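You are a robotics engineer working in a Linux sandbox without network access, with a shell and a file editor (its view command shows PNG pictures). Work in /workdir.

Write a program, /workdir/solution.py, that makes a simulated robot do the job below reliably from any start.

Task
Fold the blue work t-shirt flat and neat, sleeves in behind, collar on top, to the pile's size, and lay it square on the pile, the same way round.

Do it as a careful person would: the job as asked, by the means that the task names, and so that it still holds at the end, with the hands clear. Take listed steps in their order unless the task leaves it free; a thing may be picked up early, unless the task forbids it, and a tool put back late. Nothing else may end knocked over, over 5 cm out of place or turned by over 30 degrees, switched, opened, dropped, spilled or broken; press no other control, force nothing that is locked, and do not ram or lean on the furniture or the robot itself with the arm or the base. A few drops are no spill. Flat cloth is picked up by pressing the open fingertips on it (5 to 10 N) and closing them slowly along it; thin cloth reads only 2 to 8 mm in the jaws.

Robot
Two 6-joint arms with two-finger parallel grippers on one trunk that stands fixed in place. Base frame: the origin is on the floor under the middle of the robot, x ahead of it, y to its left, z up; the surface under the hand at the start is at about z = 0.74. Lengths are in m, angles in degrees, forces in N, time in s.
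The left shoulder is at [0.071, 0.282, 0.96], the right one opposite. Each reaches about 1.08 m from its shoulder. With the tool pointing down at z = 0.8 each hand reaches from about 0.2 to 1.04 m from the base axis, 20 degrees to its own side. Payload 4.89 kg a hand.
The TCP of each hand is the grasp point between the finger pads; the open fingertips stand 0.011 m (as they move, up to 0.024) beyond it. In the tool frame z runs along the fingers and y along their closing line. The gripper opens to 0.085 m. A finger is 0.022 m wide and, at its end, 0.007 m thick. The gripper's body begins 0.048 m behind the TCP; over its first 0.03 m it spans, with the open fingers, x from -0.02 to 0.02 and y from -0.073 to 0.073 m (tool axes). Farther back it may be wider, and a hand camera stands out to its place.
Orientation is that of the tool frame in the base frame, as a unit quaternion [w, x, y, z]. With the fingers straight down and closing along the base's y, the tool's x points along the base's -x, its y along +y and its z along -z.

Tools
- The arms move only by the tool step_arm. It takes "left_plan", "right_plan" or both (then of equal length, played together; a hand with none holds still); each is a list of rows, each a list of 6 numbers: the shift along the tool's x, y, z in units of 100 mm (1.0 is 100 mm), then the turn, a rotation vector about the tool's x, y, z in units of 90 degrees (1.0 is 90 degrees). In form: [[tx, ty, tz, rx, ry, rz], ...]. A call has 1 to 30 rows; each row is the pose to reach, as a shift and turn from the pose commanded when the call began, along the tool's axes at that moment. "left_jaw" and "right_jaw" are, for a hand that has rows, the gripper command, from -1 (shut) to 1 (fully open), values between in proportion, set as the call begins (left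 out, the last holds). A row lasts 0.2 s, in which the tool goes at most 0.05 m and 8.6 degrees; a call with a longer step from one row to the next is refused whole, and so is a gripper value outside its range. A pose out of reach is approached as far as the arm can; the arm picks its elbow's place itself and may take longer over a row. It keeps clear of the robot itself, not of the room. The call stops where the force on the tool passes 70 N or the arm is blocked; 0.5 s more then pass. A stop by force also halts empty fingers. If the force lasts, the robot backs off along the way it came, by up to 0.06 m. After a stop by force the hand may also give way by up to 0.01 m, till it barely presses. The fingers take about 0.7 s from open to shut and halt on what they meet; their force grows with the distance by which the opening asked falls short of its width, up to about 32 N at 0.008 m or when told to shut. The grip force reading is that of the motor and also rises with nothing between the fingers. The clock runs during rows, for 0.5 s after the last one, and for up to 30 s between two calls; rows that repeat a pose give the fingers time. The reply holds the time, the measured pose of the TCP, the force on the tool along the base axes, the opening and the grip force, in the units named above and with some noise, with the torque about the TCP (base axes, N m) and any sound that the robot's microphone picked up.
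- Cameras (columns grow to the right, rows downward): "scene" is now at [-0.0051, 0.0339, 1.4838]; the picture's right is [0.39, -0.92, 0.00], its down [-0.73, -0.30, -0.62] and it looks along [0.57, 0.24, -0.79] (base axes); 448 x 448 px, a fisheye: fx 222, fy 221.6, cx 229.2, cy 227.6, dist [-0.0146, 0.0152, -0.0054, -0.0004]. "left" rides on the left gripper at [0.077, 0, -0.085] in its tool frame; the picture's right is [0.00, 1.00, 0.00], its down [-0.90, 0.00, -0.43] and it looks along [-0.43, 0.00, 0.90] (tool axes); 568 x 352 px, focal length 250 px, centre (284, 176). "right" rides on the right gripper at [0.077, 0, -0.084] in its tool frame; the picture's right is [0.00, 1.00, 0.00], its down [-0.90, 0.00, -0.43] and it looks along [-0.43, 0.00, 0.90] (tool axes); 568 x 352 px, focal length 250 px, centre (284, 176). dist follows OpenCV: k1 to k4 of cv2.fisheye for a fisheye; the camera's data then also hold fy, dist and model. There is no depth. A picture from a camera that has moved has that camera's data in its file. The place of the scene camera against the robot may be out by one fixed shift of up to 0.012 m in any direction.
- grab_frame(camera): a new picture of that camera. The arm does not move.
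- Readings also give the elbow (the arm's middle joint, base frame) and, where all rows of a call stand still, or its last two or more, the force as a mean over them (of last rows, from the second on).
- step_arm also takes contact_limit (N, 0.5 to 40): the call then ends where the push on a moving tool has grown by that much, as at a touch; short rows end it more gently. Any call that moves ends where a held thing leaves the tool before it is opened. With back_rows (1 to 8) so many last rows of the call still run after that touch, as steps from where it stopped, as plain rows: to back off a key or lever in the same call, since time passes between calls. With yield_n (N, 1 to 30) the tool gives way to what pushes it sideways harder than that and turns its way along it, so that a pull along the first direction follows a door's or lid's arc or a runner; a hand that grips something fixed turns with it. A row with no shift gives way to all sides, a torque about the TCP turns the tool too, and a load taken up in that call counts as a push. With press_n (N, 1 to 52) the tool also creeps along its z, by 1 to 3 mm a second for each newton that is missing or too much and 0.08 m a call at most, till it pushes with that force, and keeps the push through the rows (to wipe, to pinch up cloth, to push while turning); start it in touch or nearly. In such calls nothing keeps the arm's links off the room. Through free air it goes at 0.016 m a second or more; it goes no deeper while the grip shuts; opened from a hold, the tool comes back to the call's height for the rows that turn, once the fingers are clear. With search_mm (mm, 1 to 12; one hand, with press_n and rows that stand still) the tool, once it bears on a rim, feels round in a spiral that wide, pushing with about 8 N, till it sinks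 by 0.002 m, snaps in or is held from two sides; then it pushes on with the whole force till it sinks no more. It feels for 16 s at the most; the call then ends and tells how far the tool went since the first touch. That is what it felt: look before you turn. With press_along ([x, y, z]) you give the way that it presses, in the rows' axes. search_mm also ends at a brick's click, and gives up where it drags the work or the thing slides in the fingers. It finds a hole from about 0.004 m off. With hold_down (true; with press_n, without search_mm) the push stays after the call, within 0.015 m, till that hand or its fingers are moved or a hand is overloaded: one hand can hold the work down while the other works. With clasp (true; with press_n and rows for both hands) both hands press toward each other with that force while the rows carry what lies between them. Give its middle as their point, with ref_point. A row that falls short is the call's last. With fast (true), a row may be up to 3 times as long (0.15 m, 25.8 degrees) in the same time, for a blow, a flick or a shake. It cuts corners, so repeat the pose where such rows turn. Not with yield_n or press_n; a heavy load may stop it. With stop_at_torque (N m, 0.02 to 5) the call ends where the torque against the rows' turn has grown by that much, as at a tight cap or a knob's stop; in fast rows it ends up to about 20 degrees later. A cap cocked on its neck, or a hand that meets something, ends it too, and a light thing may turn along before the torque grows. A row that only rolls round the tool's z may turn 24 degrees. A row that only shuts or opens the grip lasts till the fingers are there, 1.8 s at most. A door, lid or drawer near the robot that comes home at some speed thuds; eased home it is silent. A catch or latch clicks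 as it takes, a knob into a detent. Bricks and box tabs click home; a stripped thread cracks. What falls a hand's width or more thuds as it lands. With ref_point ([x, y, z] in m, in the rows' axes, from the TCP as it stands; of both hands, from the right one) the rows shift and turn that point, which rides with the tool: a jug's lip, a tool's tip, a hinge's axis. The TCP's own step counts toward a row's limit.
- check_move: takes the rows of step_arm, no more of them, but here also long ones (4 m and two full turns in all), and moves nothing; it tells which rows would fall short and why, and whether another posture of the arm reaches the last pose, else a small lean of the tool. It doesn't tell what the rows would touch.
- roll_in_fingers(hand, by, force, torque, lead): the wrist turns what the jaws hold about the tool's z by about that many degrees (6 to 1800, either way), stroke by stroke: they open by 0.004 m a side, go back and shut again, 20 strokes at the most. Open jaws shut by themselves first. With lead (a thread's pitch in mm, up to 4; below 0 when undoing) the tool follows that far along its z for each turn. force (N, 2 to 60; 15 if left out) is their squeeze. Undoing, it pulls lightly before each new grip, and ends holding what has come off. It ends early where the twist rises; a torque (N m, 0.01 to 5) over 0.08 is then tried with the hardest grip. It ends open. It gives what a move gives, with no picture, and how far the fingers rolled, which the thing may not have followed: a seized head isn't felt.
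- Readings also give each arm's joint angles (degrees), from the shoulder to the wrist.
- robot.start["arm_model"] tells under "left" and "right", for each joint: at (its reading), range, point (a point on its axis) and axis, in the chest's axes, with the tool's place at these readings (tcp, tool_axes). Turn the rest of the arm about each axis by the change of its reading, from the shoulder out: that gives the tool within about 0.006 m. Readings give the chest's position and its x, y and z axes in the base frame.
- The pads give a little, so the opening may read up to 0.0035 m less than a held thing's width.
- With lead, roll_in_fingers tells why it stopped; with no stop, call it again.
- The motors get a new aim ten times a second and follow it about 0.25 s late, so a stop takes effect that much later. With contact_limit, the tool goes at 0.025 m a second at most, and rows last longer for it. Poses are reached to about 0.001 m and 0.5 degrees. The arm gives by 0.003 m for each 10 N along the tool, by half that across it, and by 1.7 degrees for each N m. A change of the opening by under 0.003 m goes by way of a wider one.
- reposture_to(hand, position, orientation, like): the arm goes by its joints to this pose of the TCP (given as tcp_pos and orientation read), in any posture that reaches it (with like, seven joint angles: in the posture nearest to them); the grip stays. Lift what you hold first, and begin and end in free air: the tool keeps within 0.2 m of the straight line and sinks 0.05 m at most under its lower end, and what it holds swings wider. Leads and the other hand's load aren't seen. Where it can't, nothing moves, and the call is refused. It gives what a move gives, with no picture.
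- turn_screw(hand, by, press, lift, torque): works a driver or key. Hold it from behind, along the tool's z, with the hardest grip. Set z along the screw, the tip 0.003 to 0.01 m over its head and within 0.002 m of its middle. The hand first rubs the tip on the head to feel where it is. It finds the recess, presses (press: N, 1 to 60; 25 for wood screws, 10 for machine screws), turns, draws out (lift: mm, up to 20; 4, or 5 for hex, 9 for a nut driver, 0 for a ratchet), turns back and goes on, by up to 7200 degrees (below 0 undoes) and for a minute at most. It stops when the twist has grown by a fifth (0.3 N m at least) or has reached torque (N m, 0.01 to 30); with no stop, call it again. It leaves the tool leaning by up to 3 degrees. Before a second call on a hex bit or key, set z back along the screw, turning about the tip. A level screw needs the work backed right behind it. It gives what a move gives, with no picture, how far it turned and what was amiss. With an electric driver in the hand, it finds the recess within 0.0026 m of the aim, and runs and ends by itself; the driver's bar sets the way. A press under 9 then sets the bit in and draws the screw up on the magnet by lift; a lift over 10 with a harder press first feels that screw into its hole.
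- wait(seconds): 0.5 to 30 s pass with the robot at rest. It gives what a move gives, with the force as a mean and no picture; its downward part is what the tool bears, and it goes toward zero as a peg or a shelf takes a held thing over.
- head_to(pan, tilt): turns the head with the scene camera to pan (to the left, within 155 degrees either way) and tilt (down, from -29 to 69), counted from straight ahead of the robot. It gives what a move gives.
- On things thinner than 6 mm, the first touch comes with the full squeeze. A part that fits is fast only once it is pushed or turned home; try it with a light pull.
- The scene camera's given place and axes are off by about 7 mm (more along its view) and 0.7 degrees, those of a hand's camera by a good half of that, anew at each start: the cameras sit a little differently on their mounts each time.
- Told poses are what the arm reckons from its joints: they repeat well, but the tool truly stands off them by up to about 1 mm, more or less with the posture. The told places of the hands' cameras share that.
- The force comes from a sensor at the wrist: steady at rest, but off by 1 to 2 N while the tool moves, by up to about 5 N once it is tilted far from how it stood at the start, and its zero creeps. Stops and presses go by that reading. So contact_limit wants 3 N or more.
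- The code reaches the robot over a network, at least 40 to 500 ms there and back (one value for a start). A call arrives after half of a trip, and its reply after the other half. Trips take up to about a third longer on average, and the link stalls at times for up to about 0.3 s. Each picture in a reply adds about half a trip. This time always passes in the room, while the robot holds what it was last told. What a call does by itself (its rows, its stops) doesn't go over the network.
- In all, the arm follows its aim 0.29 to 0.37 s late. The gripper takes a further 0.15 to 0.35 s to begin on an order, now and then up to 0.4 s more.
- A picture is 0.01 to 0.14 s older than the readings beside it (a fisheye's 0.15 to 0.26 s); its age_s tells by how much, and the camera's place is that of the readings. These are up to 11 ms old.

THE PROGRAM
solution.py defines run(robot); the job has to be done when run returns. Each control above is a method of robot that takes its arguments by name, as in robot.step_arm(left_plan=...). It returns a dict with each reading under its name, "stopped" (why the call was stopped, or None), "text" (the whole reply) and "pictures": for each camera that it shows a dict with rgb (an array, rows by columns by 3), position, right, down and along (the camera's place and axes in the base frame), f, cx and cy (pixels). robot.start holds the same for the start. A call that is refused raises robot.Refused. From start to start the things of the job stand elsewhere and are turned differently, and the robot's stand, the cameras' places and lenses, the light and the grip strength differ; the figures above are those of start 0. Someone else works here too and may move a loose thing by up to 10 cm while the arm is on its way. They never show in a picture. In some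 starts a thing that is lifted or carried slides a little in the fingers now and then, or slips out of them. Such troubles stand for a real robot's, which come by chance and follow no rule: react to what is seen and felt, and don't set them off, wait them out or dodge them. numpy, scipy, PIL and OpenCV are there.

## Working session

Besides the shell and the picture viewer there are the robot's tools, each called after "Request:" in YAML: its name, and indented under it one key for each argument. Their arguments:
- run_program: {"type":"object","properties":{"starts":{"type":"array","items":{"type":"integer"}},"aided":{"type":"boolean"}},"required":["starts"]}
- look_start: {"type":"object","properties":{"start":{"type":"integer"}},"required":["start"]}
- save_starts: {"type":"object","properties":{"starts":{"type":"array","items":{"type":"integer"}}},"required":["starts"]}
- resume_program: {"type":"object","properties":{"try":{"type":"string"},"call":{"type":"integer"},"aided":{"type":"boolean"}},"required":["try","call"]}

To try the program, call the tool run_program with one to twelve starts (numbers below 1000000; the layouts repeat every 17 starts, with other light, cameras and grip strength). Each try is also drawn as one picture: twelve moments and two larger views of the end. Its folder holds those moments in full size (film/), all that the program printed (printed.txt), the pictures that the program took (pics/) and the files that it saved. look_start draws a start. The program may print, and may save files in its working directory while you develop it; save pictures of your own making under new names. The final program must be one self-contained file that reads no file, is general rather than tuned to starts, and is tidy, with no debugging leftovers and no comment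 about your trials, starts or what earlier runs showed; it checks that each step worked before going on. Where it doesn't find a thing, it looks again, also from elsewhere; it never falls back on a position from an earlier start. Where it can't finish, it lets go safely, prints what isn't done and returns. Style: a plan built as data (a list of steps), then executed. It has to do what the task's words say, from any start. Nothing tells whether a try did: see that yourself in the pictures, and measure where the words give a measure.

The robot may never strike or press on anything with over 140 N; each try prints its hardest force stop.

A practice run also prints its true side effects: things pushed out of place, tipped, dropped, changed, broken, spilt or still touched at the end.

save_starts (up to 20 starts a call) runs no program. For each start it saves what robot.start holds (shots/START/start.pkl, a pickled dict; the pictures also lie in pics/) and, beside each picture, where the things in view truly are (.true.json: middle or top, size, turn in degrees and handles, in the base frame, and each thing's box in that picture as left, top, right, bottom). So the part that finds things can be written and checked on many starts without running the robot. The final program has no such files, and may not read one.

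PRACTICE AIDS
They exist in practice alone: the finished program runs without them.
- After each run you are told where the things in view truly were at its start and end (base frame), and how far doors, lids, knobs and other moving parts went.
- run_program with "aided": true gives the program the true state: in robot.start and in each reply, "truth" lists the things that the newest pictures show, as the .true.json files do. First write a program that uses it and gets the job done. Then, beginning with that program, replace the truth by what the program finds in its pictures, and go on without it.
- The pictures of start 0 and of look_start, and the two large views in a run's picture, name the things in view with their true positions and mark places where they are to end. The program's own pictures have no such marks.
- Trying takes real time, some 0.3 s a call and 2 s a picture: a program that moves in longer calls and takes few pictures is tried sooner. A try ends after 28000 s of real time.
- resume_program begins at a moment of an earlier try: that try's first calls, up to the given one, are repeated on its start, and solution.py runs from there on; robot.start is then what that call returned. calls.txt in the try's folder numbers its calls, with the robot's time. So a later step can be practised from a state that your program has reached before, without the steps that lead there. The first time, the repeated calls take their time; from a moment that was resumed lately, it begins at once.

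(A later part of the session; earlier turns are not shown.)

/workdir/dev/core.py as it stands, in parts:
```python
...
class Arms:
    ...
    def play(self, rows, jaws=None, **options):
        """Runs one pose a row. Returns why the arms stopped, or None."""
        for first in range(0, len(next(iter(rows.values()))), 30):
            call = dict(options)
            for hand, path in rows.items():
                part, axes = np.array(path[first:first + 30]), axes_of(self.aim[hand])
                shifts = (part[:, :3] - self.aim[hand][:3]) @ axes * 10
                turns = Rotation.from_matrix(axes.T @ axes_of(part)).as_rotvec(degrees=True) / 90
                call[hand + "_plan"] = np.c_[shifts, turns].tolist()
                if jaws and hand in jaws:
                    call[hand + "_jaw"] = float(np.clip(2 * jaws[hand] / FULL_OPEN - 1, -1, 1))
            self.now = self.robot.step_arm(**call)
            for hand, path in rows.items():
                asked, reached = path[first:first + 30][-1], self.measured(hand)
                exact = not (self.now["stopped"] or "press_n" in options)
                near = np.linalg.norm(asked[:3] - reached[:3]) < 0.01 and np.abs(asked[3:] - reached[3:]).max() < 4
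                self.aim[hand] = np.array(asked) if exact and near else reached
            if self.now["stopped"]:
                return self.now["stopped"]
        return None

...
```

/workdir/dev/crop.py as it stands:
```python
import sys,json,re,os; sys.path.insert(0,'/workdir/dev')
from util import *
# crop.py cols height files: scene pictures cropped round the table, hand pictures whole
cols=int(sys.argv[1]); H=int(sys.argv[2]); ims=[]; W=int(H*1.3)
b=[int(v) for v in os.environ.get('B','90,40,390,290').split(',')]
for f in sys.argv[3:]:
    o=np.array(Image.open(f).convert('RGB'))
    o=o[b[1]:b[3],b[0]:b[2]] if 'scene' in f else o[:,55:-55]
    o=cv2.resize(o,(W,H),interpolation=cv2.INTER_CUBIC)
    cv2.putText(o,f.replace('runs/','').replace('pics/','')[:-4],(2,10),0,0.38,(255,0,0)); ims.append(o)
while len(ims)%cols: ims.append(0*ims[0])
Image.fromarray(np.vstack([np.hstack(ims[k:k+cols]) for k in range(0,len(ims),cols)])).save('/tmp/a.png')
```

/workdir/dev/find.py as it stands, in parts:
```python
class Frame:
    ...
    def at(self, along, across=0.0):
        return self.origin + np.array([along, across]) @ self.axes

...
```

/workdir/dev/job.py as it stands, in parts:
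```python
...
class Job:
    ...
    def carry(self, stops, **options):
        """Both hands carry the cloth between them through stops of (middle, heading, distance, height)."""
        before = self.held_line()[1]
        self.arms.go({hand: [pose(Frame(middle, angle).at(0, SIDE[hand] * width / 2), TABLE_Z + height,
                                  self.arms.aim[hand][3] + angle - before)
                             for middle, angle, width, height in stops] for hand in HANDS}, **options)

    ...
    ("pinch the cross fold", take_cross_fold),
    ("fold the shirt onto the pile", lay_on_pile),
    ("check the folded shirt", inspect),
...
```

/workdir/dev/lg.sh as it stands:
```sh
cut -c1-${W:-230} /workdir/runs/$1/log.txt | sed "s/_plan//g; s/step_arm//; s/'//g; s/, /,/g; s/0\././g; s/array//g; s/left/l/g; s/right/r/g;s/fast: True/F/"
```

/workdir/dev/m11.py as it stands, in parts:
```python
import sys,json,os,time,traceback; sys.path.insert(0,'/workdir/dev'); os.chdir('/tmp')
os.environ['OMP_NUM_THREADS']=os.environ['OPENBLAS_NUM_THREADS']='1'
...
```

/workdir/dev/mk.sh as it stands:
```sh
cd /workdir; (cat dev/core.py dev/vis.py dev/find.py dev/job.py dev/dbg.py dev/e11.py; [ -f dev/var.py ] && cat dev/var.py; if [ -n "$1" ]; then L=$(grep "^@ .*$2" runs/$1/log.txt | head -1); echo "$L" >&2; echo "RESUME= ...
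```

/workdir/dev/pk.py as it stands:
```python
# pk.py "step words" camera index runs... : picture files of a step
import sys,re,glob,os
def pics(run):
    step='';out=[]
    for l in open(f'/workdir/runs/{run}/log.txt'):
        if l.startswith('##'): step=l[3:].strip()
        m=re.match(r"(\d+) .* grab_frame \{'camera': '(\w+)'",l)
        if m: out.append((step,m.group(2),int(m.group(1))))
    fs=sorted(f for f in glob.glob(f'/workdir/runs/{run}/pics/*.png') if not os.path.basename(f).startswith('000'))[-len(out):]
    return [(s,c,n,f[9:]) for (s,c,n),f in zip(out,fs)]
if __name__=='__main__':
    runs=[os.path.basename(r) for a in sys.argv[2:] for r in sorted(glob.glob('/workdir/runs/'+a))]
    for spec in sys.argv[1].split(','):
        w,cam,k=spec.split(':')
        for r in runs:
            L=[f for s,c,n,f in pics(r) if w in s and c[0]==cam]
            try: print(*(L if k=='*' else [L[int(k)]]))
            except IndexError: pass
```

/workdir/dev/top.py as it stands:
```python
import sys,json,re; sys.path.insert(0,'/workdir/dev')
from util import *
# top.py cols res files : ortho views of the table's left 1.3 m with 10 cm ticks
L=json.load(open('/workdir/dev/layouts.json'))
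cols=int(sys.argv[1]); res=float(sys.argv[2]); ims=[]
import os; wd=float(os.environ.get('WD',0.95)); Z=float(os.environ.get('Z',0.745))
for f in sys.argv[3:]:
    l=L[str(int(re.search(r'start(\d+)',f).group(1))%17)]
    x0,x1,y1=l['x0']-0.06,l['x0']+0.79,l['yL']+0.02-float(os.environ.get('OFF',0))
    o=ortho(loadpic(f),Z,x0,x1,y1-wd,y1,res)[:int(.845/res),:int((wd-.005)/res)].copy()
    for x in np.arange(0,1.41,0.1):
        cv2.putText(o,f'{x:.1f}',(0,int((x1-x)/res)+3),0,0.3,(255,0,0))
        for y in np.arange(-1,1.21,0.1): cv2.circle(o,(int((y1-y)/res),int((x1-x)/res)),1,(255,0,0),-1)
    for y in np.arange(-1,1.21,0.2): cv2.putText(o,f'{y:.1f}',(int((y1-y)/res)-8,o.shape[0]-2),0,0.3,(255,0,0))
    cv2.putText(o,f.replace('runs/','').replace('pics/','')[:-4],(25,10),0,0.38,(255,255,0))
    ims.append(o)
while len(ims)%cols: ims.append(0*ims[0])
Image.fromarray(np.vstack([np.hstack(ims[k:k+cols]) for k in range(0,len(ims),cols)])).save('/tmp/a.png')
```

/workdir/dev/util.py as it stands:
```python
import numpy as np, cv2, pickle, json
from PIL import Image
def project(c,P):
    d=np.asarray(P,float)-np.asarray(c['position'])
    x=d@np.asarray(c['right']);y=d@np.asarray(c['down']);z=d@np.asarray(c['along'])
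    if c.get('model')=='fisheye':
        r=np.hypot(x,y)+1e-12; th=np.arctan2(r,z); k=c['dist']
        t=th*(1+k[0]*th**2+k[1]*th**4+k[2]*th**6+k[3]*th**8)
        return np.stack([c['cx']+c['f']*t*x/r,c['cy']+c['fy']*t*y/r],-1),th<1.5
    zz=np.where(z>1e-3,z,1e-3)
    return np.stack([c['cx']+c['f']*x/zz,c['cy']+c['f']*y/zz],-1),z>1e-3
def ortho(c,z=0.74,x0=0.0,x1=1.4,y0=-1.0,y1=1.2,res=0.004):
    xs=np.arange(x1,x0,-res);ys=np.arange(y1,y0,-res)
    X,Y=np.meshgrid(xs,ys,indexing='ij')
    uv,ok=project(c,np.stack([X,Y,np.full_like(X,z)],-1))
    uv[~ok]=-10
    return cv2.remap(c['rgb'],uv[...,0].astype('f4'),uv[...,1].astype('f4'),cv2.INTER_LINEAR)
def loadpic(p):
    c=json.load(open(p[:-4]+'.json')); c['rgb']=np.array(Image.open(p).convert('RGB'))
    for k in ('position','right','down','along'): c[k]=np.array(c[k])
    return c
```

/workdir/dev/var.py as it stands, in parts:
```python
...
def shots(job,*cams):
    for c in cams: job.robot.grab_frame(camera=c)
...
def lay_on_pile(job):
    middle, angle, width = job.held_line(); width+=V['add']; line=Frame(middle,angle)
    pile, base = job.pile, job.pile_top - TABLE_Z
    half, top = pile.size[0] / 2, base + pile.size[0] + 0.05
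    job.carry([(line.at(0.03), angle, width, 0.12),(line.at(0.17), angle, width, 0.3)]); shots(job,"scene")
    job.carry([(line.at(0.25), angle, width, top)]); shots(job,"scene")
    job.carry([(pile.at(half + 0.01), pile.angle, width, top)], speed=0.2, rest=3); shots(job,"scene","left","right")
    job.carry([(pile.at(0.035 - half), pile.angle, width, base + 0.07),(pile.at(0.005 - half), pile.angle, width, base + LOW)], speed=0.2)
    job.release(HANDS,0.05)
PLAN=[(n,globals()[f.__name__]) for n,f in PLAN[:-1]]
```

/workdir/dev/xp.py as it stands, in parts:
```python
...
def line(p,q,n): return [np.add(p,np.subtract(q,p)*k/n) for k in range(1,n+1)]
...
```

```bash
cd /workdir && rm -f /tmp/a.png; B=60,60,260,214 python3 dev/crop.py 2 400 runs/019_start11/pics/{159_left,161_left,162_right,168_scene}.png
```

```text
(no output)
```

View /tmp/a.png

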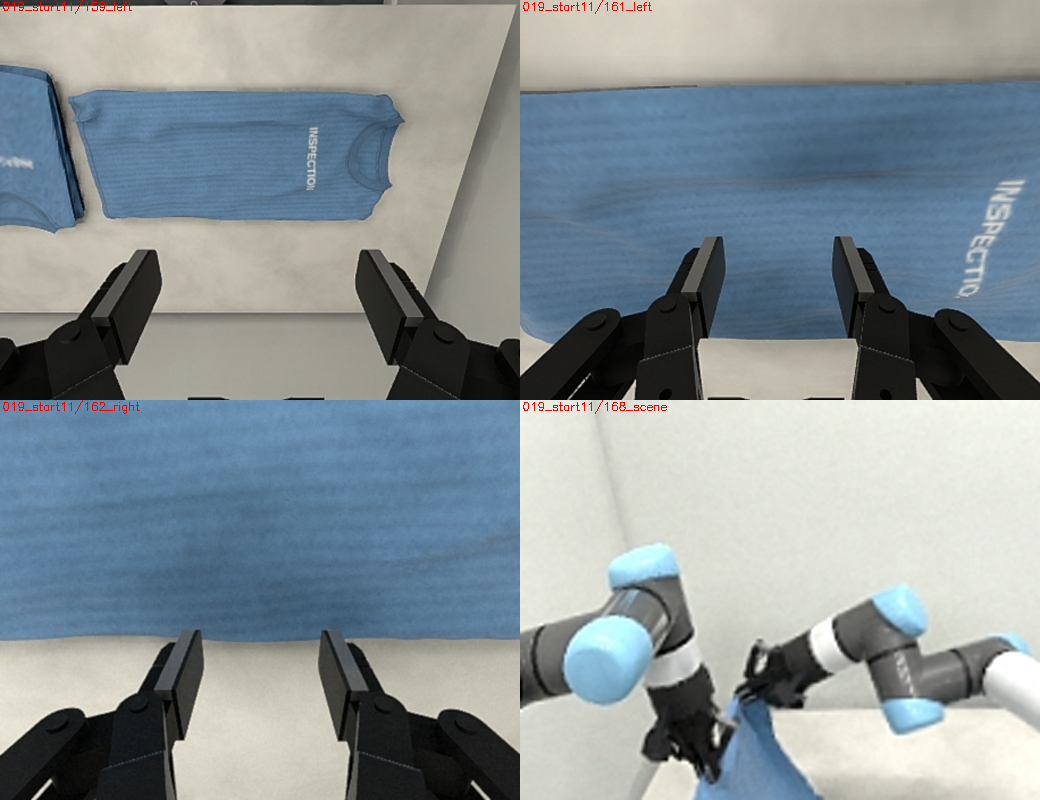

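```bash
cd /workdir && python3 - <<'E'
s=open('dev/var.py').read()
a=s.index("    job.carry([(line.at(0.03)"); b=s.index("    job.carry([(pile.at(half + 0.01)")
s=s[:a]+"""    job.carry([(line.at(0.02), angle, width, 0.12),(line.at(0.06), angle, width, 0.3),(line.at(0.06,0.03), angle, width, top)]); shots(job,"scene")
"""+s[b:]
open('dev/var.py','w').write(s)
E
sh dev/mk.sh 018_start11 "pinch the cross"
```

```text
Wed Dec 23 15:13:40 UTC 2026@ 128 ('pinch the cross fold', [0.31, 1.0625, -0.6995, 0.6905], [0.596, -0.2942, -0.0253, 0.3619, 0.2755], [])
```

Request:
resume_program:
  try: "018_start11"
  call: 128
  aided: true

```text
start 11: the program ran to its end; ended at 236 s after 20 calls; force stops 0; side effects: none; picture: runs/020_start11/film.png
truly, at the start (base frame, m): blue work t-shirt middle [0.564, 0.065, 0.781], its own corners (two of the hem, then the upper outer ends) [[0.436, 0.127, 0.742], [0.567, 0.083, 0.741], [0.469, 0.001, 0.743], [0.506, 0.153, 0.741]], the middle of its top edge [0.701, 0.038, 0.749], 13% lying open; folded work t-shirt middle [0.608, -0.291, 0.769], turned -89.0 degrees; folded work t-shirt middle [0.614, -0.299, 0.749], turned -92.0 degrees
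truly, at the end (base frame, m): blue work t-shirt middle [0.583, -0.289, 0.788], its own corners (two of the hem, then the upper outer ends) [[0.71, -0.196, 0.807], [0.688, -0.43, 0.789], [0.68, -0.458, 0.77], [0.701, -0.224, 0.808]], the middle of its top edge [0.762, -0.277, 0.788], 34% lying open; folded work t-shirt middle [0.61, -0.303, 0.769], turned -97.0 degrees; folded work t-shirt middle [0.614, -0.303, 0.749], turned -93.0 degrees
done 20
```

```bash
cd /workdir && R=$(ls runs | tail -1); W=200 sh dev/lg.sh $R | tail -14; rm -f /tmp/a.png; B=100,60,380,275 python3 dev/crop.py 3 300 $(ls runs/$R/pics/*.png | tail -6)
```

```text
9 [78r 221.2s]  {r: 11,l: 11} l:[.503,.248,1.186] F[2.6,1.1,-1.4] w.0036 r:[.686,.243,1.185] F[-1.5,.0,-1.6] w.004 
10 [80r 221.2s] grab_frame {camera: scene} taken ([[.47,.237,.857],[.693,.227,.856],[.72,.255,.877],[.533,.259,.899]],[.561,.262,.825],.1,1.183)
11 [114r 226.3s]  {r: 21,l: 21} l:[.803,-.227,1.188] F[.3,.6,.0] w.0036 r:[.79,-.407,1.189] F[-.7,-.2,-1.1] w.004 
12 [115r 226.3s] grab_frame {camera: scene} taken ([[.835,-.231,.859],[.755,-.422,.849],[.778,-.461,.865],[.838,-.282,.9]],[.82,-.289,.833],.09,1.193)
13 [117r 226.3s] grab_frame {camera: l} taken ([[.841,-.232,.859],[.759,-.429,.849],[.778,-.454,.864],[.848,-.283,.9]],[.831,-.298,.834],.09,1.193)
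14 [118r 226.3s] grab_frame {camera: r} taken ([[.84,-.231,.859],[.763,-.427,.849],[.778,-.451,.863],[.85,-.282,.9]],[.834,-.297,.833],.09,1.193)
15 [153r 23.4s]  {r: 14,l: 14} l:[.439,-.198,.815] F[1.9,-.1,2.5] w.0036 r:[.425,-.378,.816] F[1.2,-.2,.9] w.0043 
16 [169r 232.1s]  {l: 1,l_jaw: .18,r: 1,r_jaw: .18} l:[.439,-.198,.814] F[.4,.4,-.4] w.0505 r:[.425,-.378,.816] F[.0,-.4,.3] w.0505 
17 [179r 233.2s]  {r: 2,l: 2} l:[.439,-.197,.893] F[.4,-.2,-.7] w.0505 r:[.425,-.378,.895] F[.7,-.5,.3] w.0505 
## check the folded shirt
@ 17 (check the folded shirt,[.31,1.0625,-.6995,.6905],[.606,-.303,-5.0,.36,.277],[])
18 [184r 235.4s]  {F,r: 7,r_jaw: 1.0,l: 7} l:[.449,.452,1.135] F[.5,1.0,.2] w.0505 r:[.545,-.302,1.139] F[.1,-.5,-.9] w.0851 
19 [185r 235.4s] grab_frame {camera: r} taken ([[.71,-.196,.807],[.688,-.43,.789],[.68,-.458,.77],[.701,-.224,.808]],[.762,-.277,.788],.34,.819)
20 [186r 235.4s] grab_frame {camera: scene} taken ([[.71,-.196,.807],[.688,-.43,.789],[.68,-.458,.77],[.701,-.224,.808]],[.762,-.277,.788],.34,.819)
```

View /tmp/a.png

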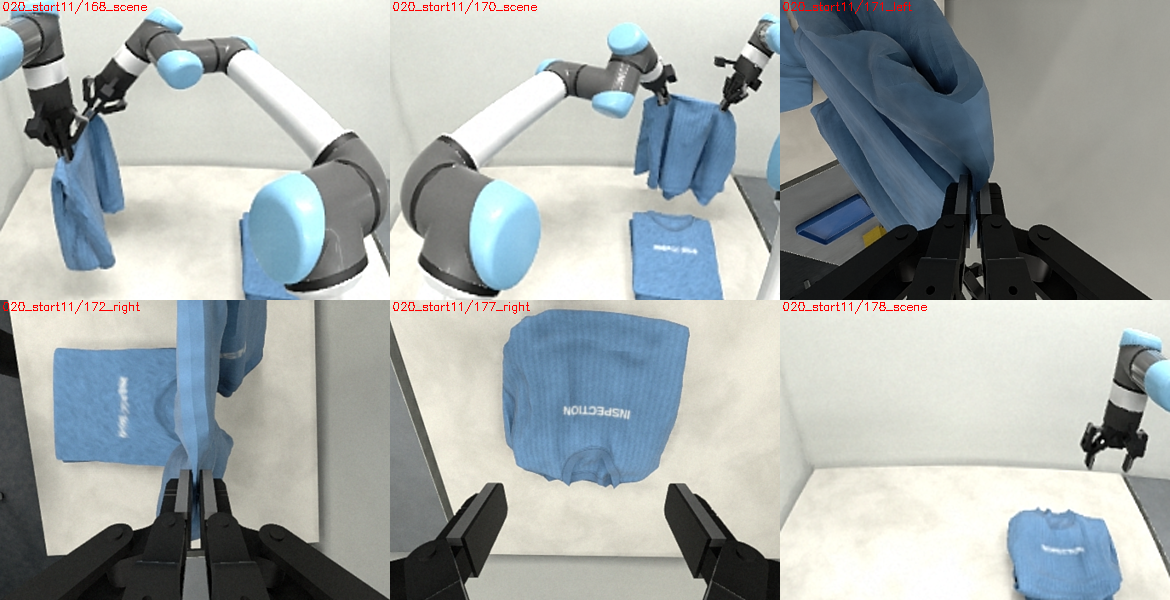

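```bash
cd /workdir; cat dev/util.py; cat > dev/fin.py <<'E'
import sys,json,re,os; sys.path.insert(0,'/workdir/dev')
from util import *
# fin.py cols res files : ortho round the pile (from the run's log) with the pile's rectangle
cols=int(sys.argv[1]); res=float(sys.argv[2]); ims=[]; Z=float(os.environ.get('Z',0.785)); R=0.25
for f in sys.argv[3:]:
    L=[l for l in open(os.path.dirname(f)+'/../log.txt') if l.startswith('@') and 'onto the pile' in l][-1]
    P=eval(L.split(' ',2)[2])[2]
    x1,y1=P[0]+R,P[1]+R
    o=ortho(loadpic(f),Z,x1-2*R,x1,y1-2*R,y1,res)[:int((2*R-.004)/res),:int((2*R-.004)/res)].copy()
    a=np.radians(P[2]); A=np.array([[np.cos(a),np.sin(a)],[-np.sin(a),np.cos(a)]])
    for m,c in ((0,(255,0,0)),(0.025,(255,200,0))):
        q=P[:2]+np.array([(1,1),(-1,1),(-1,-1),(1,-1)])*(np.array(P[3:5])/2+m)@A
        cv2.polylines(o,[np.int32(np.c_[y1-q[:,1],x1-q[:,0]]/res)],True,c,1)
    cv2.putText(o,f.replace('runs/','').replace('pics/','')[:-4],(5,10),0,0.38,(255,0,0))
    ims.append(o)
while len(ims)%cols: ims.append(0*ims[0])
Image.fromarray(np.vstack([np.hstack(ims[k:k+cols]) for k in range(0,len(ims),cols)])).save('/tmp/a.png')
E
rm -f /tmp/a.png; python3 dev/fin.py 2 0.001 runs/020_start11/pics/{177_right,178_scene}.png
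```

```text
import numpy as np, cv2, pickle, json
from PIL import Image
def project(c,P):
    d=np.asarray(P,float)-np.asarray(c['position'])
    x=d@np.asarray(c['right']);y=d@np.asarray(c['down']);z=d@np.asarray(c['along'])
    if c.get('model')=='fisheye':
        r=np.hypot(x,y)+1e-12; th=np.arctan2(r,z); k=c['dist']
        t=th*(1+k[0]*th**2+k[1]*th**4+k[2]*th**6+k[3]*th**8)
        return np.stack([c['cx']+c['f']*t*x/r,c['cy']+c['fy']*t*y/r],-1),th<1.5
    zz=np.where(z>1e-3,z,1e-3)
    return np.stack([c['cx']+c['f']*x/zz,c['cy']+c['f']*y/zz],-1),z>1e-3
def ortho(c,z=0.74,x0=0.0,x1=1.4,y0=-1.0,y1=1.2,res=0.004):
    xs=np.arange(x1,x0,-res);ys=np.arange(y1,y0,-res)
    X,Y=np.meshgrid(xs,ys,indexing='ij')
    uv,ok=project(c,np.stack([X,Y,np.full_like(X,z)],-1))
    uv[~ok]=-10
    return cv2.remap(c['rgb'],uv[...,0].astype('f4'),uv[...,1].astype('f4'),cv2.INTER_LINEAR)
def loadpic(p):
    c=json.load(open(p[:-4]+'.json')); c['rgb']=np.array(Image.open(p).convert('RGB'))
    for k in ('position','right','down','along'): c[k]=np.array(c[k])
    return c
```

View /tmp/a.png

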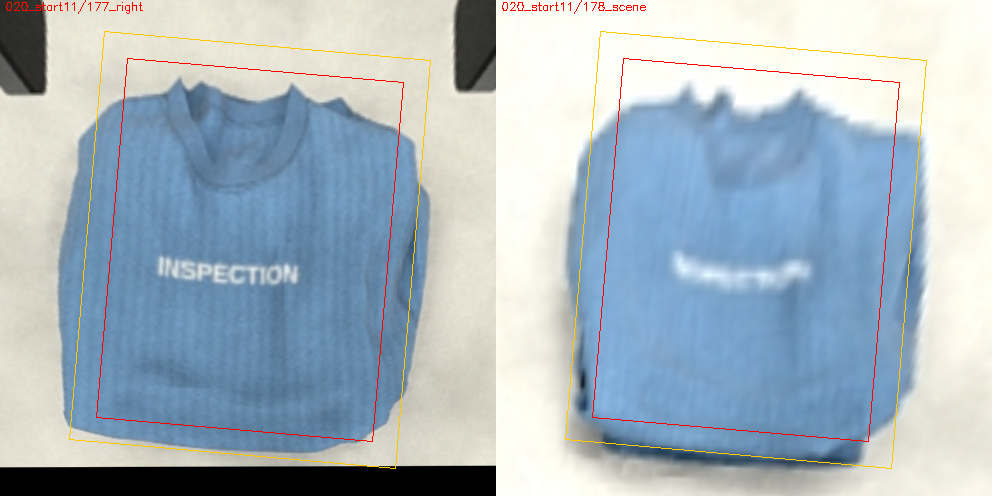

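View /workdir/runs/020_start11/film.png

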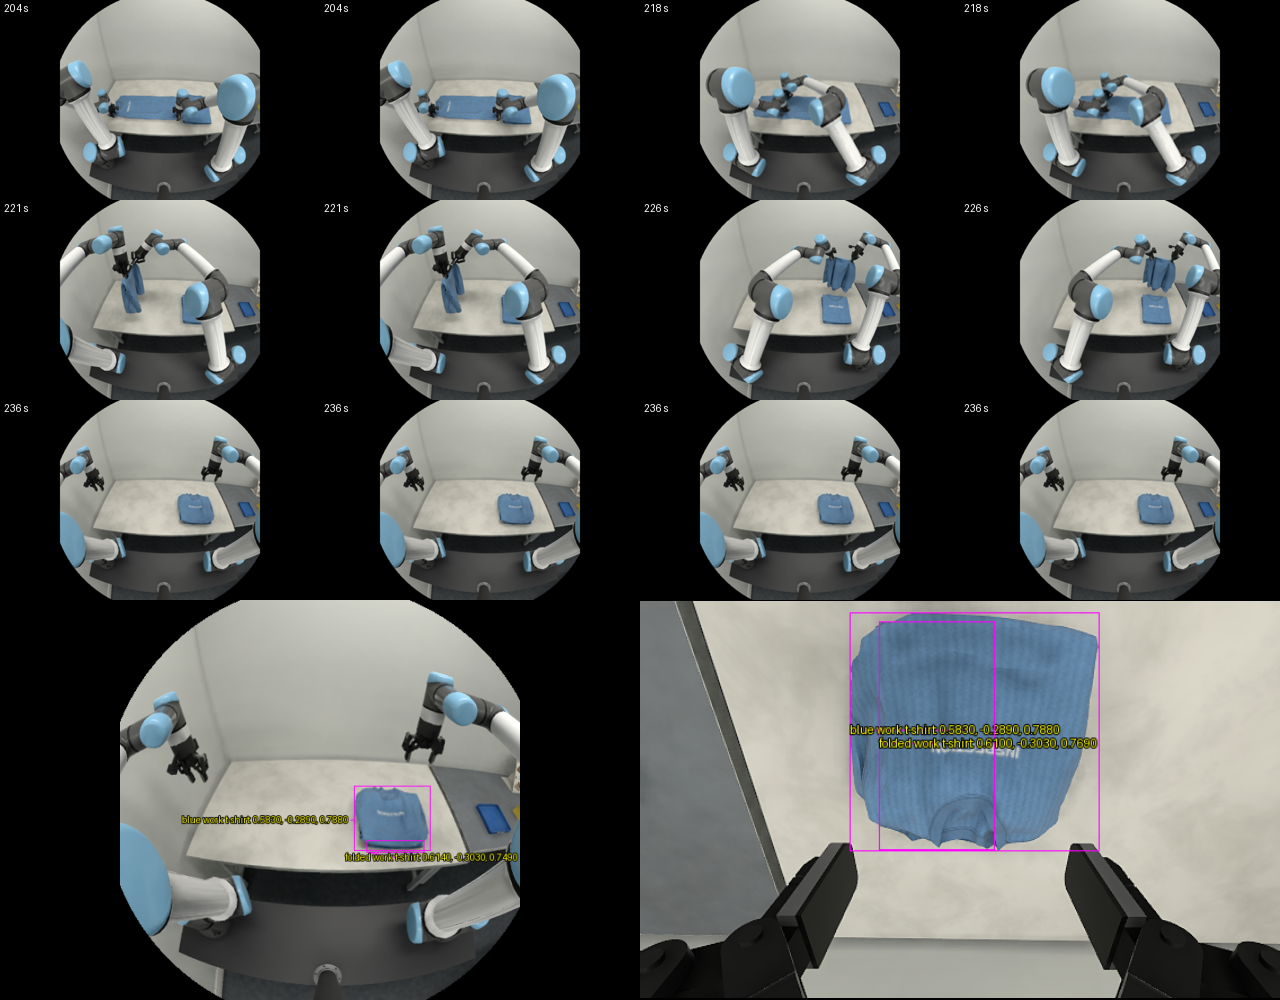

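```bash
cd /workdir && sed -i '1s/.*/V=dict(pull=3,ins=0.065,xo=0.085,xc=0,add=0.006); VARS={}/; s/pile.at(0.035 - half)/pile.at(0.05 - half)/; s/pile.at(0.005 - half)/pile.at(0.025 - half)/; s/job.release(HANDS,0.05)/job.release(HANDS,0.06)/' dev/var.py; sh dev/mk.sh 018_start11 "pinch the cross"
cat > dev/last.sh <<'E'
cd /workdir; R=$(ls runs | tail -1); W=${W:-180} sh dev/lg.sh $R | grep -v '^@' | tail -${1:-14}; rm -f /tmp/a.png /tmp/b.png
python3 dev/fin.py 1 0.00083 $(ls runs/$R/pics/*right.png | tail -1); mv /tmp/a.png /tmp/b.png
B=${B:-100,60,380,275} python3 dev/crop.py 2 300 $(ls runs/$R/pics/*scene.png | tail -4)
python3 -c "
from PIL import Image
a,b=Image.open('/tmp/a.png'),Image.open('/tmp/b.png');c=Image.new('RGB',(a.width+b.width,600));c.paste(a,(0,0));c.paste(b,(a.width,0));c.save('/tmp/a.png')"; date
E
```

```text
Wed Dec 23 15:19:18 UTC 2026@ 128 ('pinch the cross fold', [0.31, 1.0625, -0.6995, 0.6905], [0.596, -0.2942, -0.0253, 0.3619, 0.2755], [])
```

Request:
resume_program:
  try: "018_start11"
  call: 128
  aided: true

```text
start 11: the program ran to its end; ended at 239 s after 24 calls; force stops 0; side effects: none; picture: runs/021_start11/film.png
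truly, at the start (base frame, m): blue work t-shirt middle [0.564, 0.065, 0.781], its own corners (two of the hem, then the upper outer ends) [[0.436, 0.127, 0.742], [0.567, 0.083, 0.741], [0.469, 0.001, 0.743], [0.506, 0.153, 0.741]], the middle of its top edge [0.701, 0.038, 0.749], 13% lying open; folded work t-shirt middle [0.608, -0.291, 0.769], turned -89.0 degrees; folded work t-shirt middle [0.614, -0.299, 0.749], turned -92.0 degrees
truly, at the end (base frame, m): blue work t-shirt middle [0.579, -0.286, 0.795], its own corners (two of the hem, then the upper outer ends) [[0.713, -0.21, 0.79], [0.651, -0.448, 0.781], [0.643, -0.387, 0.794], [0.686, -0.242, 0.803]], the middle of its top edge [0.769, -0.269, 0.791], 31% lying open; folded work t-shirt middle [0.61, -0.303, 0.769], turned -97.0 degrees; folded work t-shirt middle [0.614, -0.303, 0.749], turned -93.0 degrees
done 24
```

```bash
cd /workdir && sh dev/last.sh 16
```

```text
11 [42r 216.4s]  {r: 1,l: 1} l:[.544,.186,.757] F[.6,.7,1.1] w.0851 r:[.702,.18,.758] F[.2,.1,1.5] w.0851 
12 [79r 219.9s]  {press_n: 7.0,l: 1,l_jaw: -1.0,r: 1,r_jaw: -1.0} l:[.543,.185,.769] F[2.1,-.8,8.5] w.0069 r:[.704,.18,.
## fold the shirt onto the pile
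13 [111r 223.1s]  {r: 12,l: 12} l:[.512,.247,1.186] F[1.1,.7,-.8] w.0069 r:[.678,.241,1.186] F[-1.4,.2,-1.4] w.0063 
14 [114r 223.1s] grab_frame {camera: scene} taken ([[.485,.227,.873],[.676,.259,.883],[.648,.253,.938],[.53,.283,.934]],[.562,.292,.852],.09,1.2
15 [156r 228.3s]  {r: 21,l: 21} l:[.802,-.236,1.185] F[.1,.3,-.6] w.0059 r:[.791,-.402,1.185] F[.2,.0,-.3] w.0059 
16 [158r 228.3s] grab_frame {camera: scene} taken ([[.838,-.249,.869],[.771,-.41,.874],[.771,-.382,.919],[.865,-.28,.943]],[.856,-.302,.856],.08,
17 [160r 228.3s] grab_frame {camera: l} taken ([[.842,-.244,.869],[.773,-.41,.873],[.774,-.381,.919],[.867,-.28,.944]],[.859,-.296,.856],.08,
18 [161r 228.3s] grab_frame {camera: r} taken ([[.839,-.243,.869],[.775,-.411,.873],[.776,-.382,.919],[.863,-.279,.943]],[.853,-.296,.855],.0
19 [201r 232.7s]  {r: 13,l: 13} l:[.457,-.205,.813] F[2.8,-1.4,2.9] w.0053 r:[.447,-.373,.814] F[3.2,1.4,1.6] w.0063 
20 [229r 235.6s]  {l: 1,l_jaw: .41,r: 1,r_jaw: .41} l:[.458,-.205,.812] F[.1,.6,.3] w.0601 r:[.447,-.373,.816] F[-.2,
21 [237r 236.7s]  {r: 2,l: 2} l:[.457,-.205,.892] F[.3,.9,-1.2] w.0601 r:[.446,-.373,.891] F[.9,-.2,-.9] w.0601 
## check the folded shirt
22 [241r 239.0s]  {F,r: 7,r_jaw: 1.0,l: 7} l:[.45,.451,1.136] F[.7,-.4,-.2] w.0601 r:[.544,-.304,1.136] F[.1,-.5,
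23 [242r 239.0s] grab_frame {camera: r} taken ([[.713,-.21,.79],[.651,-.448,.781],[.643,-.387,.794],[.686,-.242,.803]],[.769,-.269,.791],.31,
24 [243r 239.0s] grab_frame {camera: scene} taken ([[.713,-.21,.79],[.651,-.448,.781],[.643,-.387,.794],[.686,-.242,.803]],[.769,-.269,.791],.31,
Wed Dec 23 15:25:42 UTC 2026
```

View /tmp/a.png

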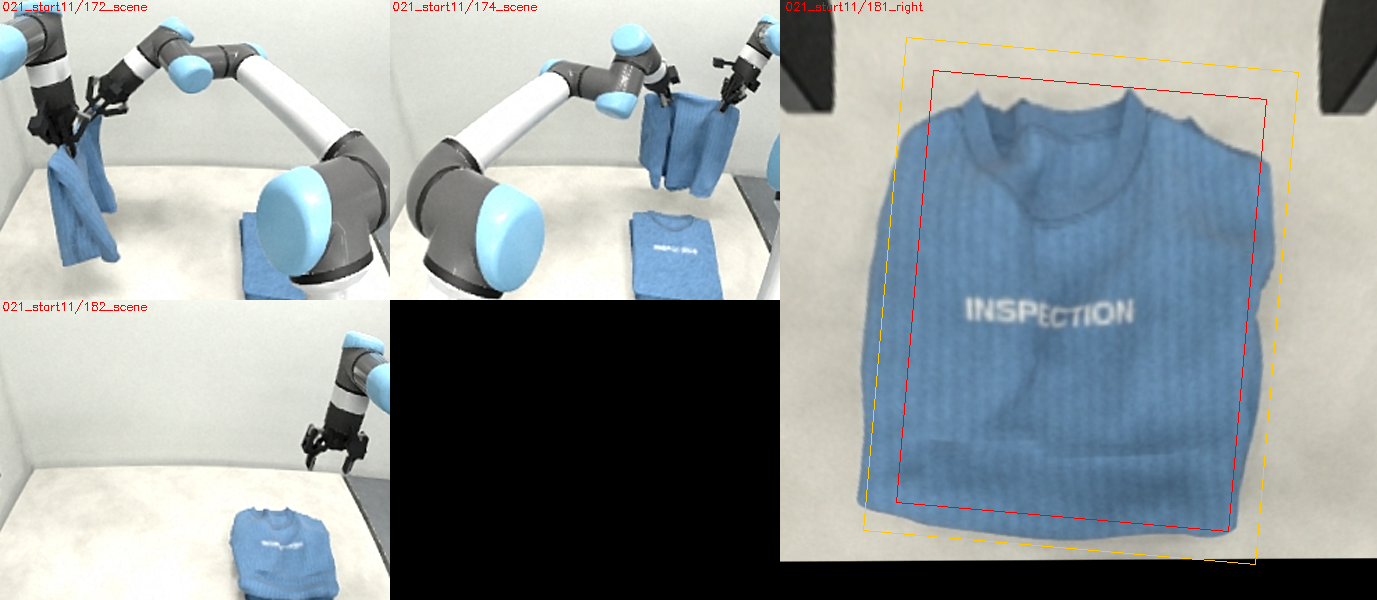

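```bash
cd /workdir; cat shots/11/pics/000_scene.true.json | head -c 1500; echo; tail -1 runs/021_start11/log.txt; rm -f /tmp/a.png; WD=0.9 python3 dev/top.py 3 0.002 $(python3 dev/pk.py "shoulder on:l:0,second fold line:l:0,pinch the cross:l:0" 018_start0 018_start5 018_start11)
```

```text
{"time_s": 0.0, "things": [{"name": "blue work t-shirt", "centre": [0.564, 0.065, 0.781], "corners": [[0.703, 0.045, 0.742], [0.586, 0.183, 0.747], [0.432, 0.126, 0.752], [0.535, -0.045, 0.769]], "top_z": 0.881, "own_corners": [[0.436, 0.127, 0.742], [0.567, 0.083, 0.741], [0.469, 0.001, 0.743], [0.506, 0.153, 0.741]], "lies_open": 0.13, "neck": [0.701, 0.038, 0.749], "box": [193, 212, 251, 269]}, {"name": "folded work t-shirt", "centre": [0.608, -0.291, 0.769], "size": [0.286, 0.372, 0.02], "yaw": -89.0, "tilt": 0, "foot_top_z": [0.76, 0.779], "box": [272, 205, 345, 271]}, {"name": "folded work t-shirt", "centre": [0.614, -0.299, 0.749], "size": [0.286, 0.372, 0.02], "yaw": -92.0, "tilt": 0, "foot_top_z": [0.736, 0.762], "box": [276, 244, 343, 276]}]}
24 [243r 239.0s] grab_frame {'camera': 'scene'} taken ([[0.713, -0.21, 0.79], [0.651, -0.448, 0.781], [0.643, -0.387, 0.794], [0.686, -0.242, 0.803]], [0.769, -0.269, 0.791], 0.31, 0.834)
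```

View /tmp/a.png

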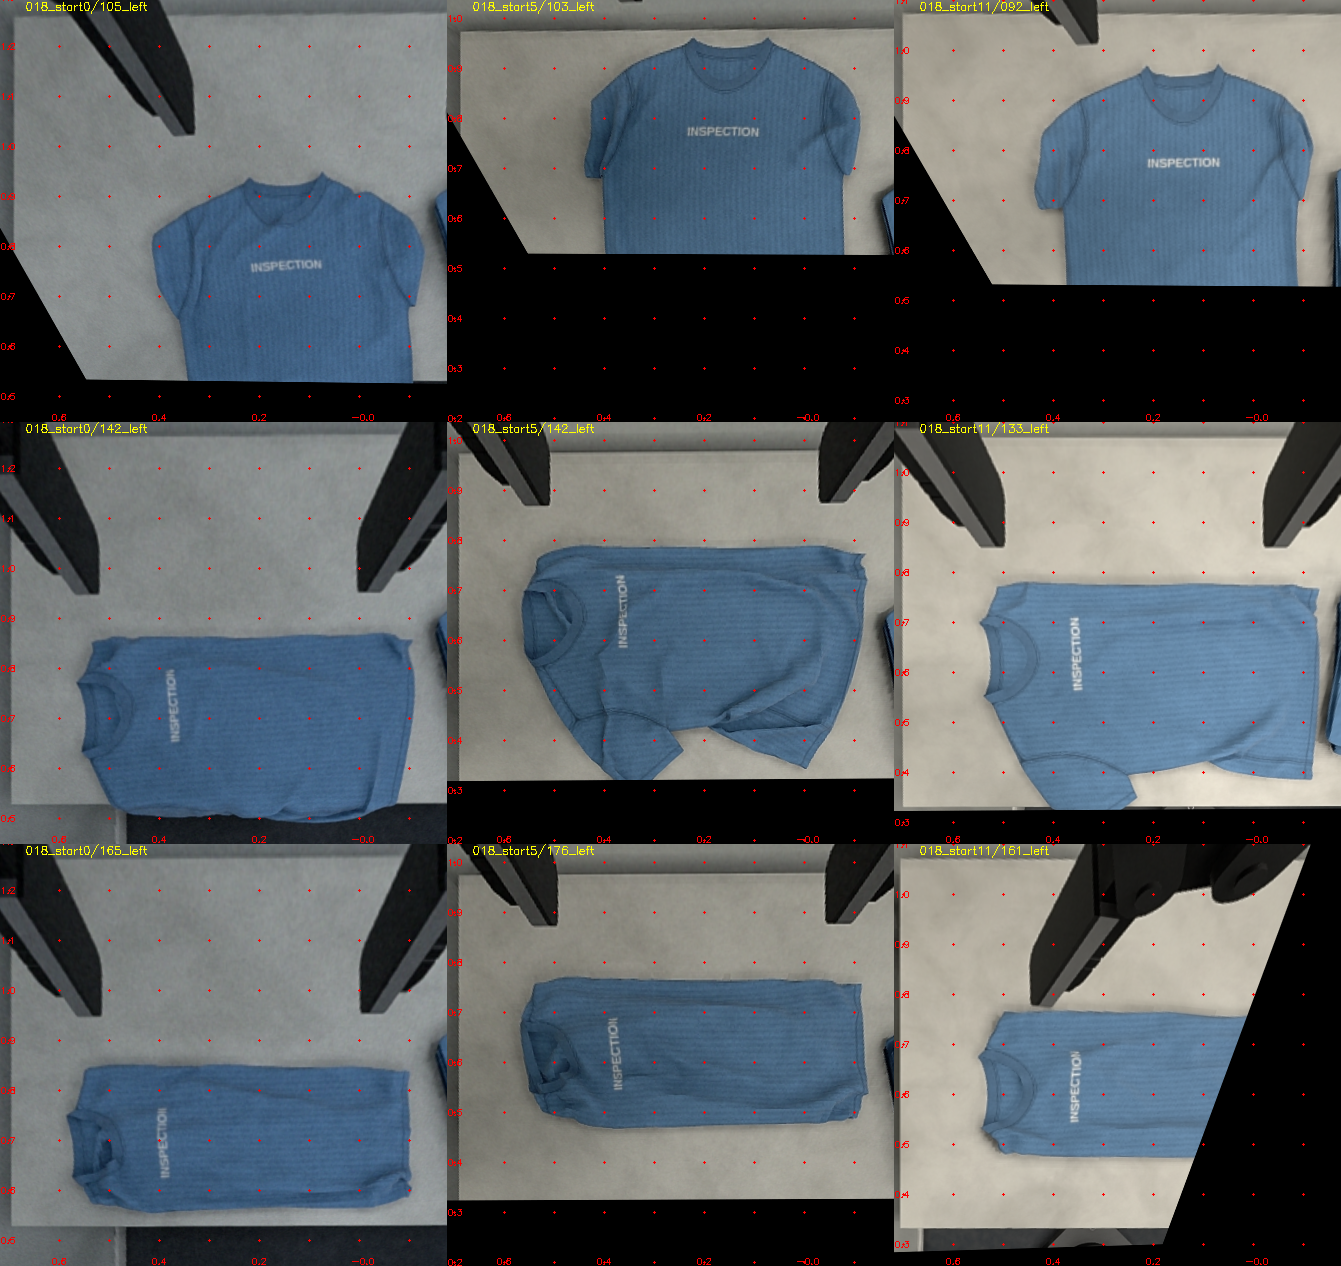

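```bash
cd /workdir && rm -f /tmp/a.png; WD=1.0 python3 dev/top.py 5 0.0033 $(python3 dev/pk.py "hung lowest:r:0,open the shirt:s:*" 018_start15 | tr ' ' '\n' | head -15); grep -n "grab_frame {'camera': 'scene'\|press_n" runs/018_start15/log.txt | sed "s/_plan//g; s/step_arm//; s/'//g; s/, /,/g; s/0\././g; s/{.*}//" | cut -c1-170 | head -24
```

```text
3:2 [2r 1.3s] grab_frame  taken ([[.338,-.034,.742],[.476,-.039,.741],[.405,-.145,.743],[.398,.011,.741]],[.617,-.044,.749],.13,.881)
4:3 [3r 1.3s] grab_frame  taken ([[.338,-.034,.742],[.476,-.039,.741],[.405,-.145,.743],[.398,.011,.741]],[.617,-.044,.749],.13,.881)
9:6 [8r 4.1s] grab_frame  taken ([[.338,-.034,.742],[.476,-.039,.741],[.405,-.145,.743],[.398,.011,.741]],[.617,-.044,.749],.13,.881)
16:13 [53r 14.8s]   l:[.355,-.041,.767] F[-.3,-.7,8.2] w.004 
33:22 [241r 36.6s]   r:[.52,.221,.769] F[.9,-.4,7.5] w.0068 
56:43 [442r 62.7s] grab_frame  taken ([[.873,.558,.769],[.649,.461,.742],[.644,-.063,.741],[.694,.102,.762]],[.892,-.087,.763],.46,.79)
59:46 [468r 65.7s] grab_frame  taken ([[.864,.552,.751],[.649,.461,.742],[.644,-.064,.741],[.694,.102,.762]],[.892,-.088,.763],.46,.79)
67:54 [575r 79.3s]   l:[.651,.447,.766] F[.5,1.4,7.0] w.0032 
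75:62 [678r 92.8s] grab_frame  taken ([[.575,.434,.742],[.89,.594,.756],[.688,.097,.743],[.836,.18,.774]],[.885,-.108,.763],.43,.802)
78:65 [704r 96.5s] grab_frame  taken ([[.575,.434,.742],[.89,.594,.756],[.688,.097,.743],[.838,.18,.772]],[.883,-.103,.75],.43,.803)
85:72 [805r 109.8s]   r:[.69,.119,.766] F[-1.9,1.1,6.7] w.004 
91:78 [902r 122.5s] grab_frame  taken ([[.488,.585,.742],[.885,.529,.754],[.893,-.035,.755],[.523,.167,.741]],[.57,-.044,.742],.8,.785)
94:81 [926r 125.9s] grab_frame  taken ([[.488,.585,.742],[.884,.529,.754],[.899,-.031,.752],[.523,.167,.741]],[.57,-.044,.742],.8,.784)
101:88 [1045r 139.0s]   r:[.435,.039,.768] F[-1.1,.0,7.5] w.004 
111:98 [1182r 155.3s] grab_frame  taken ([[.573,.374,.742],[.882,.626,.756],[.621,.252,.741],[.777,-.076,.741]],[.796,-.06,.742],.52,.783)
114:101 [1209r 158.8s] grab_frame  taken ([[.573,.374,.742],[.914,.62,.747],[.621,.252,.741],[.777,-.076,.741]],[.796,-.06,.742],.52,.777)
121:108 [1305r 171.6s]   l:[.574,.356,.766] F[-.2,2.8,7.4] w.004 
125:112 [1377r 181.0s] grab_frame  taken ([[.884,.545,.761],[.504,.533,.743],[.448,.005,.743],[.769,.025,.751]],[.776,-.108,.742],.79,.775)
128:115 [1397r 184.1s] grab_frame  taken ([[.889,.551,.75],[.507,.534,.743],[.448,.005,.743],[.768,.025,.751]],[.776,-.108,.742],.79,.775)
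135:122 [1486r 197.0s]   l:[.488,.513,.766] F[1.2,.5,5.9] w.0036 
144:131 [1604r 211.8s] grab_frame  taken ([[.639,.364,.747],[.874,.602,.75],[.582,.229,.741],[.842,.03,.754]],[.772,-.081,.742],.53,.787)
147:134 [1627r 215.1s] grab_frame  taken ([[.639,.364,.747],[.874,.602,.75],[.582,.23,.741],[.84,.038,.756]],[.769,-.081,.742],.53,.78)
154:141 [1713r 228.0s]   r:[.656,.078,.766] F[.2,.8,8.7] w.0044 
158:145 [1779r 238.3s] grab_frame  taken ([[.486,.505,.742],[.869,.562,.743],[.751,.023,.749],[.449,-.007,.745]],[.741,-.113,.743],.8,.782)
```

View /tmp/a.png

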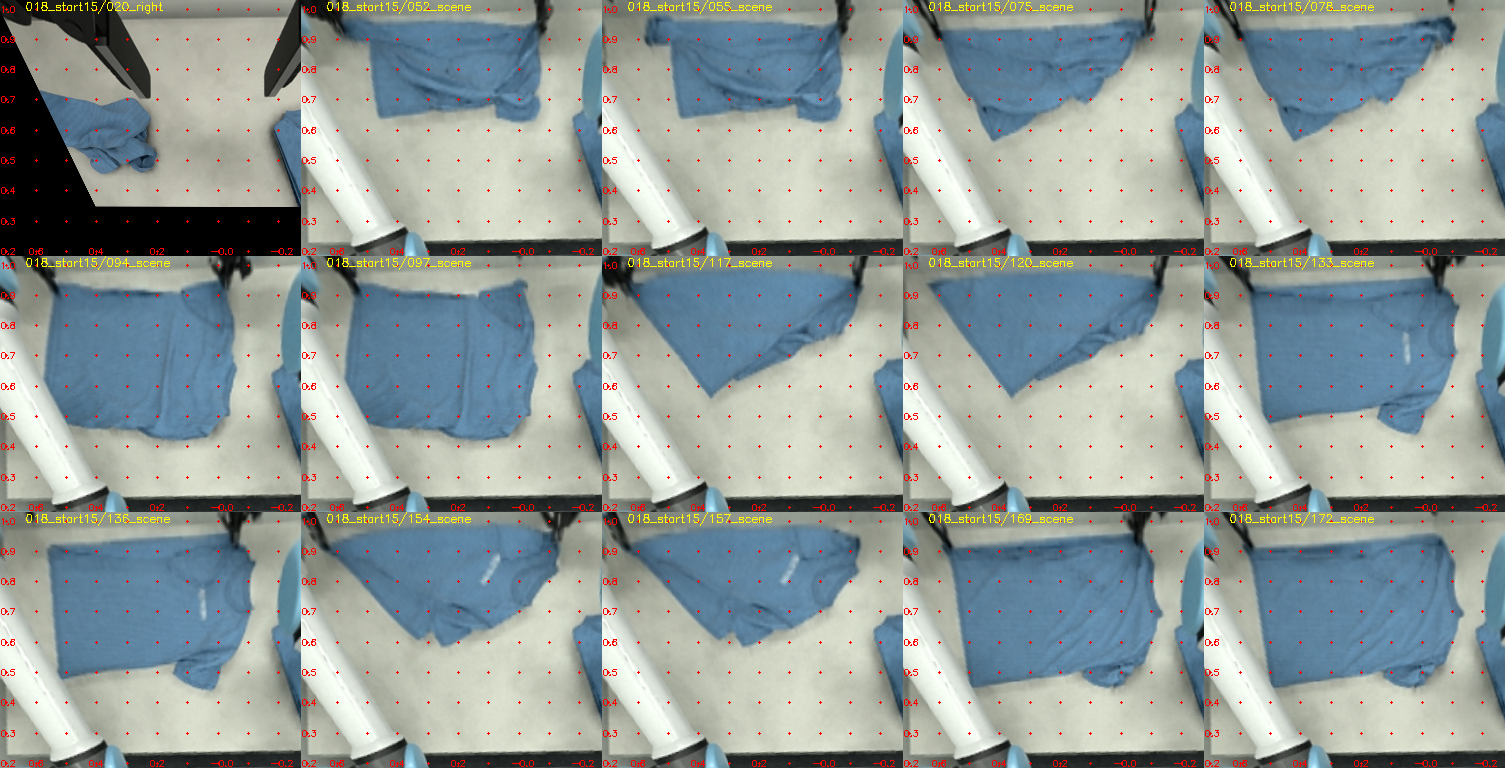

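```bash
cd /workdir && rm -f /tmp/a.png; ls runs | grep "^01[48]" | tr '\n' ' '; WD=1.0 python3 dev/top.py 6 0.004 $(python3 dev/pk.py "hung lowest:r:0,open the shirt:s:0,open the shirt:l:0,open the shirt:s:2,pinch the hem:l:0" 018_start0 018_start5 018_start6 018_start8 018_start10 018_start11); for r in runs/018_*; do grep -A3 "## pinch the corner that hung" $r/log.txt | grep -m1 grab_frame | sed "s/, /,/g; s/0\././g; s/{.*}//" | cut -c1-170; done
```

```text
014_start0 014_start10 014_start11 014_start13 014_start15 014_start2 014_start5 014_start6 018_start0 018_start10 018_start11 018_start15 018_start2 018_start5 018_start6 018_start8 25 [309r 51.1s] grab_frame  taken ([[.685,.517,1.126],[.683,.441,.746],[.757,.272,.741],[.636,.586,.777]],[.712,.469,.746],.16,1.142)
17 [164r 29.2s] grab_frame  taken ([[.533,.5,1.121],[.52,.394,.776],[.558,.324,.742],[.525,.475,1.038]],[.56,.418,.781],.1,1.14)
18 [156r 26.2s] grab_frame  taken ([[.539,.496,1.128],[.591,.502,.742],[.594,-.002,.746],[.595,.382,.741]],[.599,.155,.742],.21,1.144)
17 [159r 25.7s] grab_frame  taken ([[.535,.492,1.128],[.579,.396,.748],[.57,.314,.741],[.473,.341,.748]],[.532,.207,.747],.14,1.145)
18 [173r 29.6s] grab_frame  taken ([[.539,.525,1.129],[.56,.469,.781],[.666,.069,.764],[.592,.431,.741]],[.643,.23,.742],.19,1.142)
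18 [153r 27.8s] grab_frame  taken ([[.542,.448,1.122],[.55,.387,.742],[.557,-.058,.744],[.542,.286,.741]],[.588,.083,.742],.21,1.139)
28 [287r 57.9s] grab_frame  taken ([[.691,.532,1.123],[.709,.546,.742],[.775,.045,.753],[.723,.395,.741]],[.761,.202,.742],.2,1.137)
```

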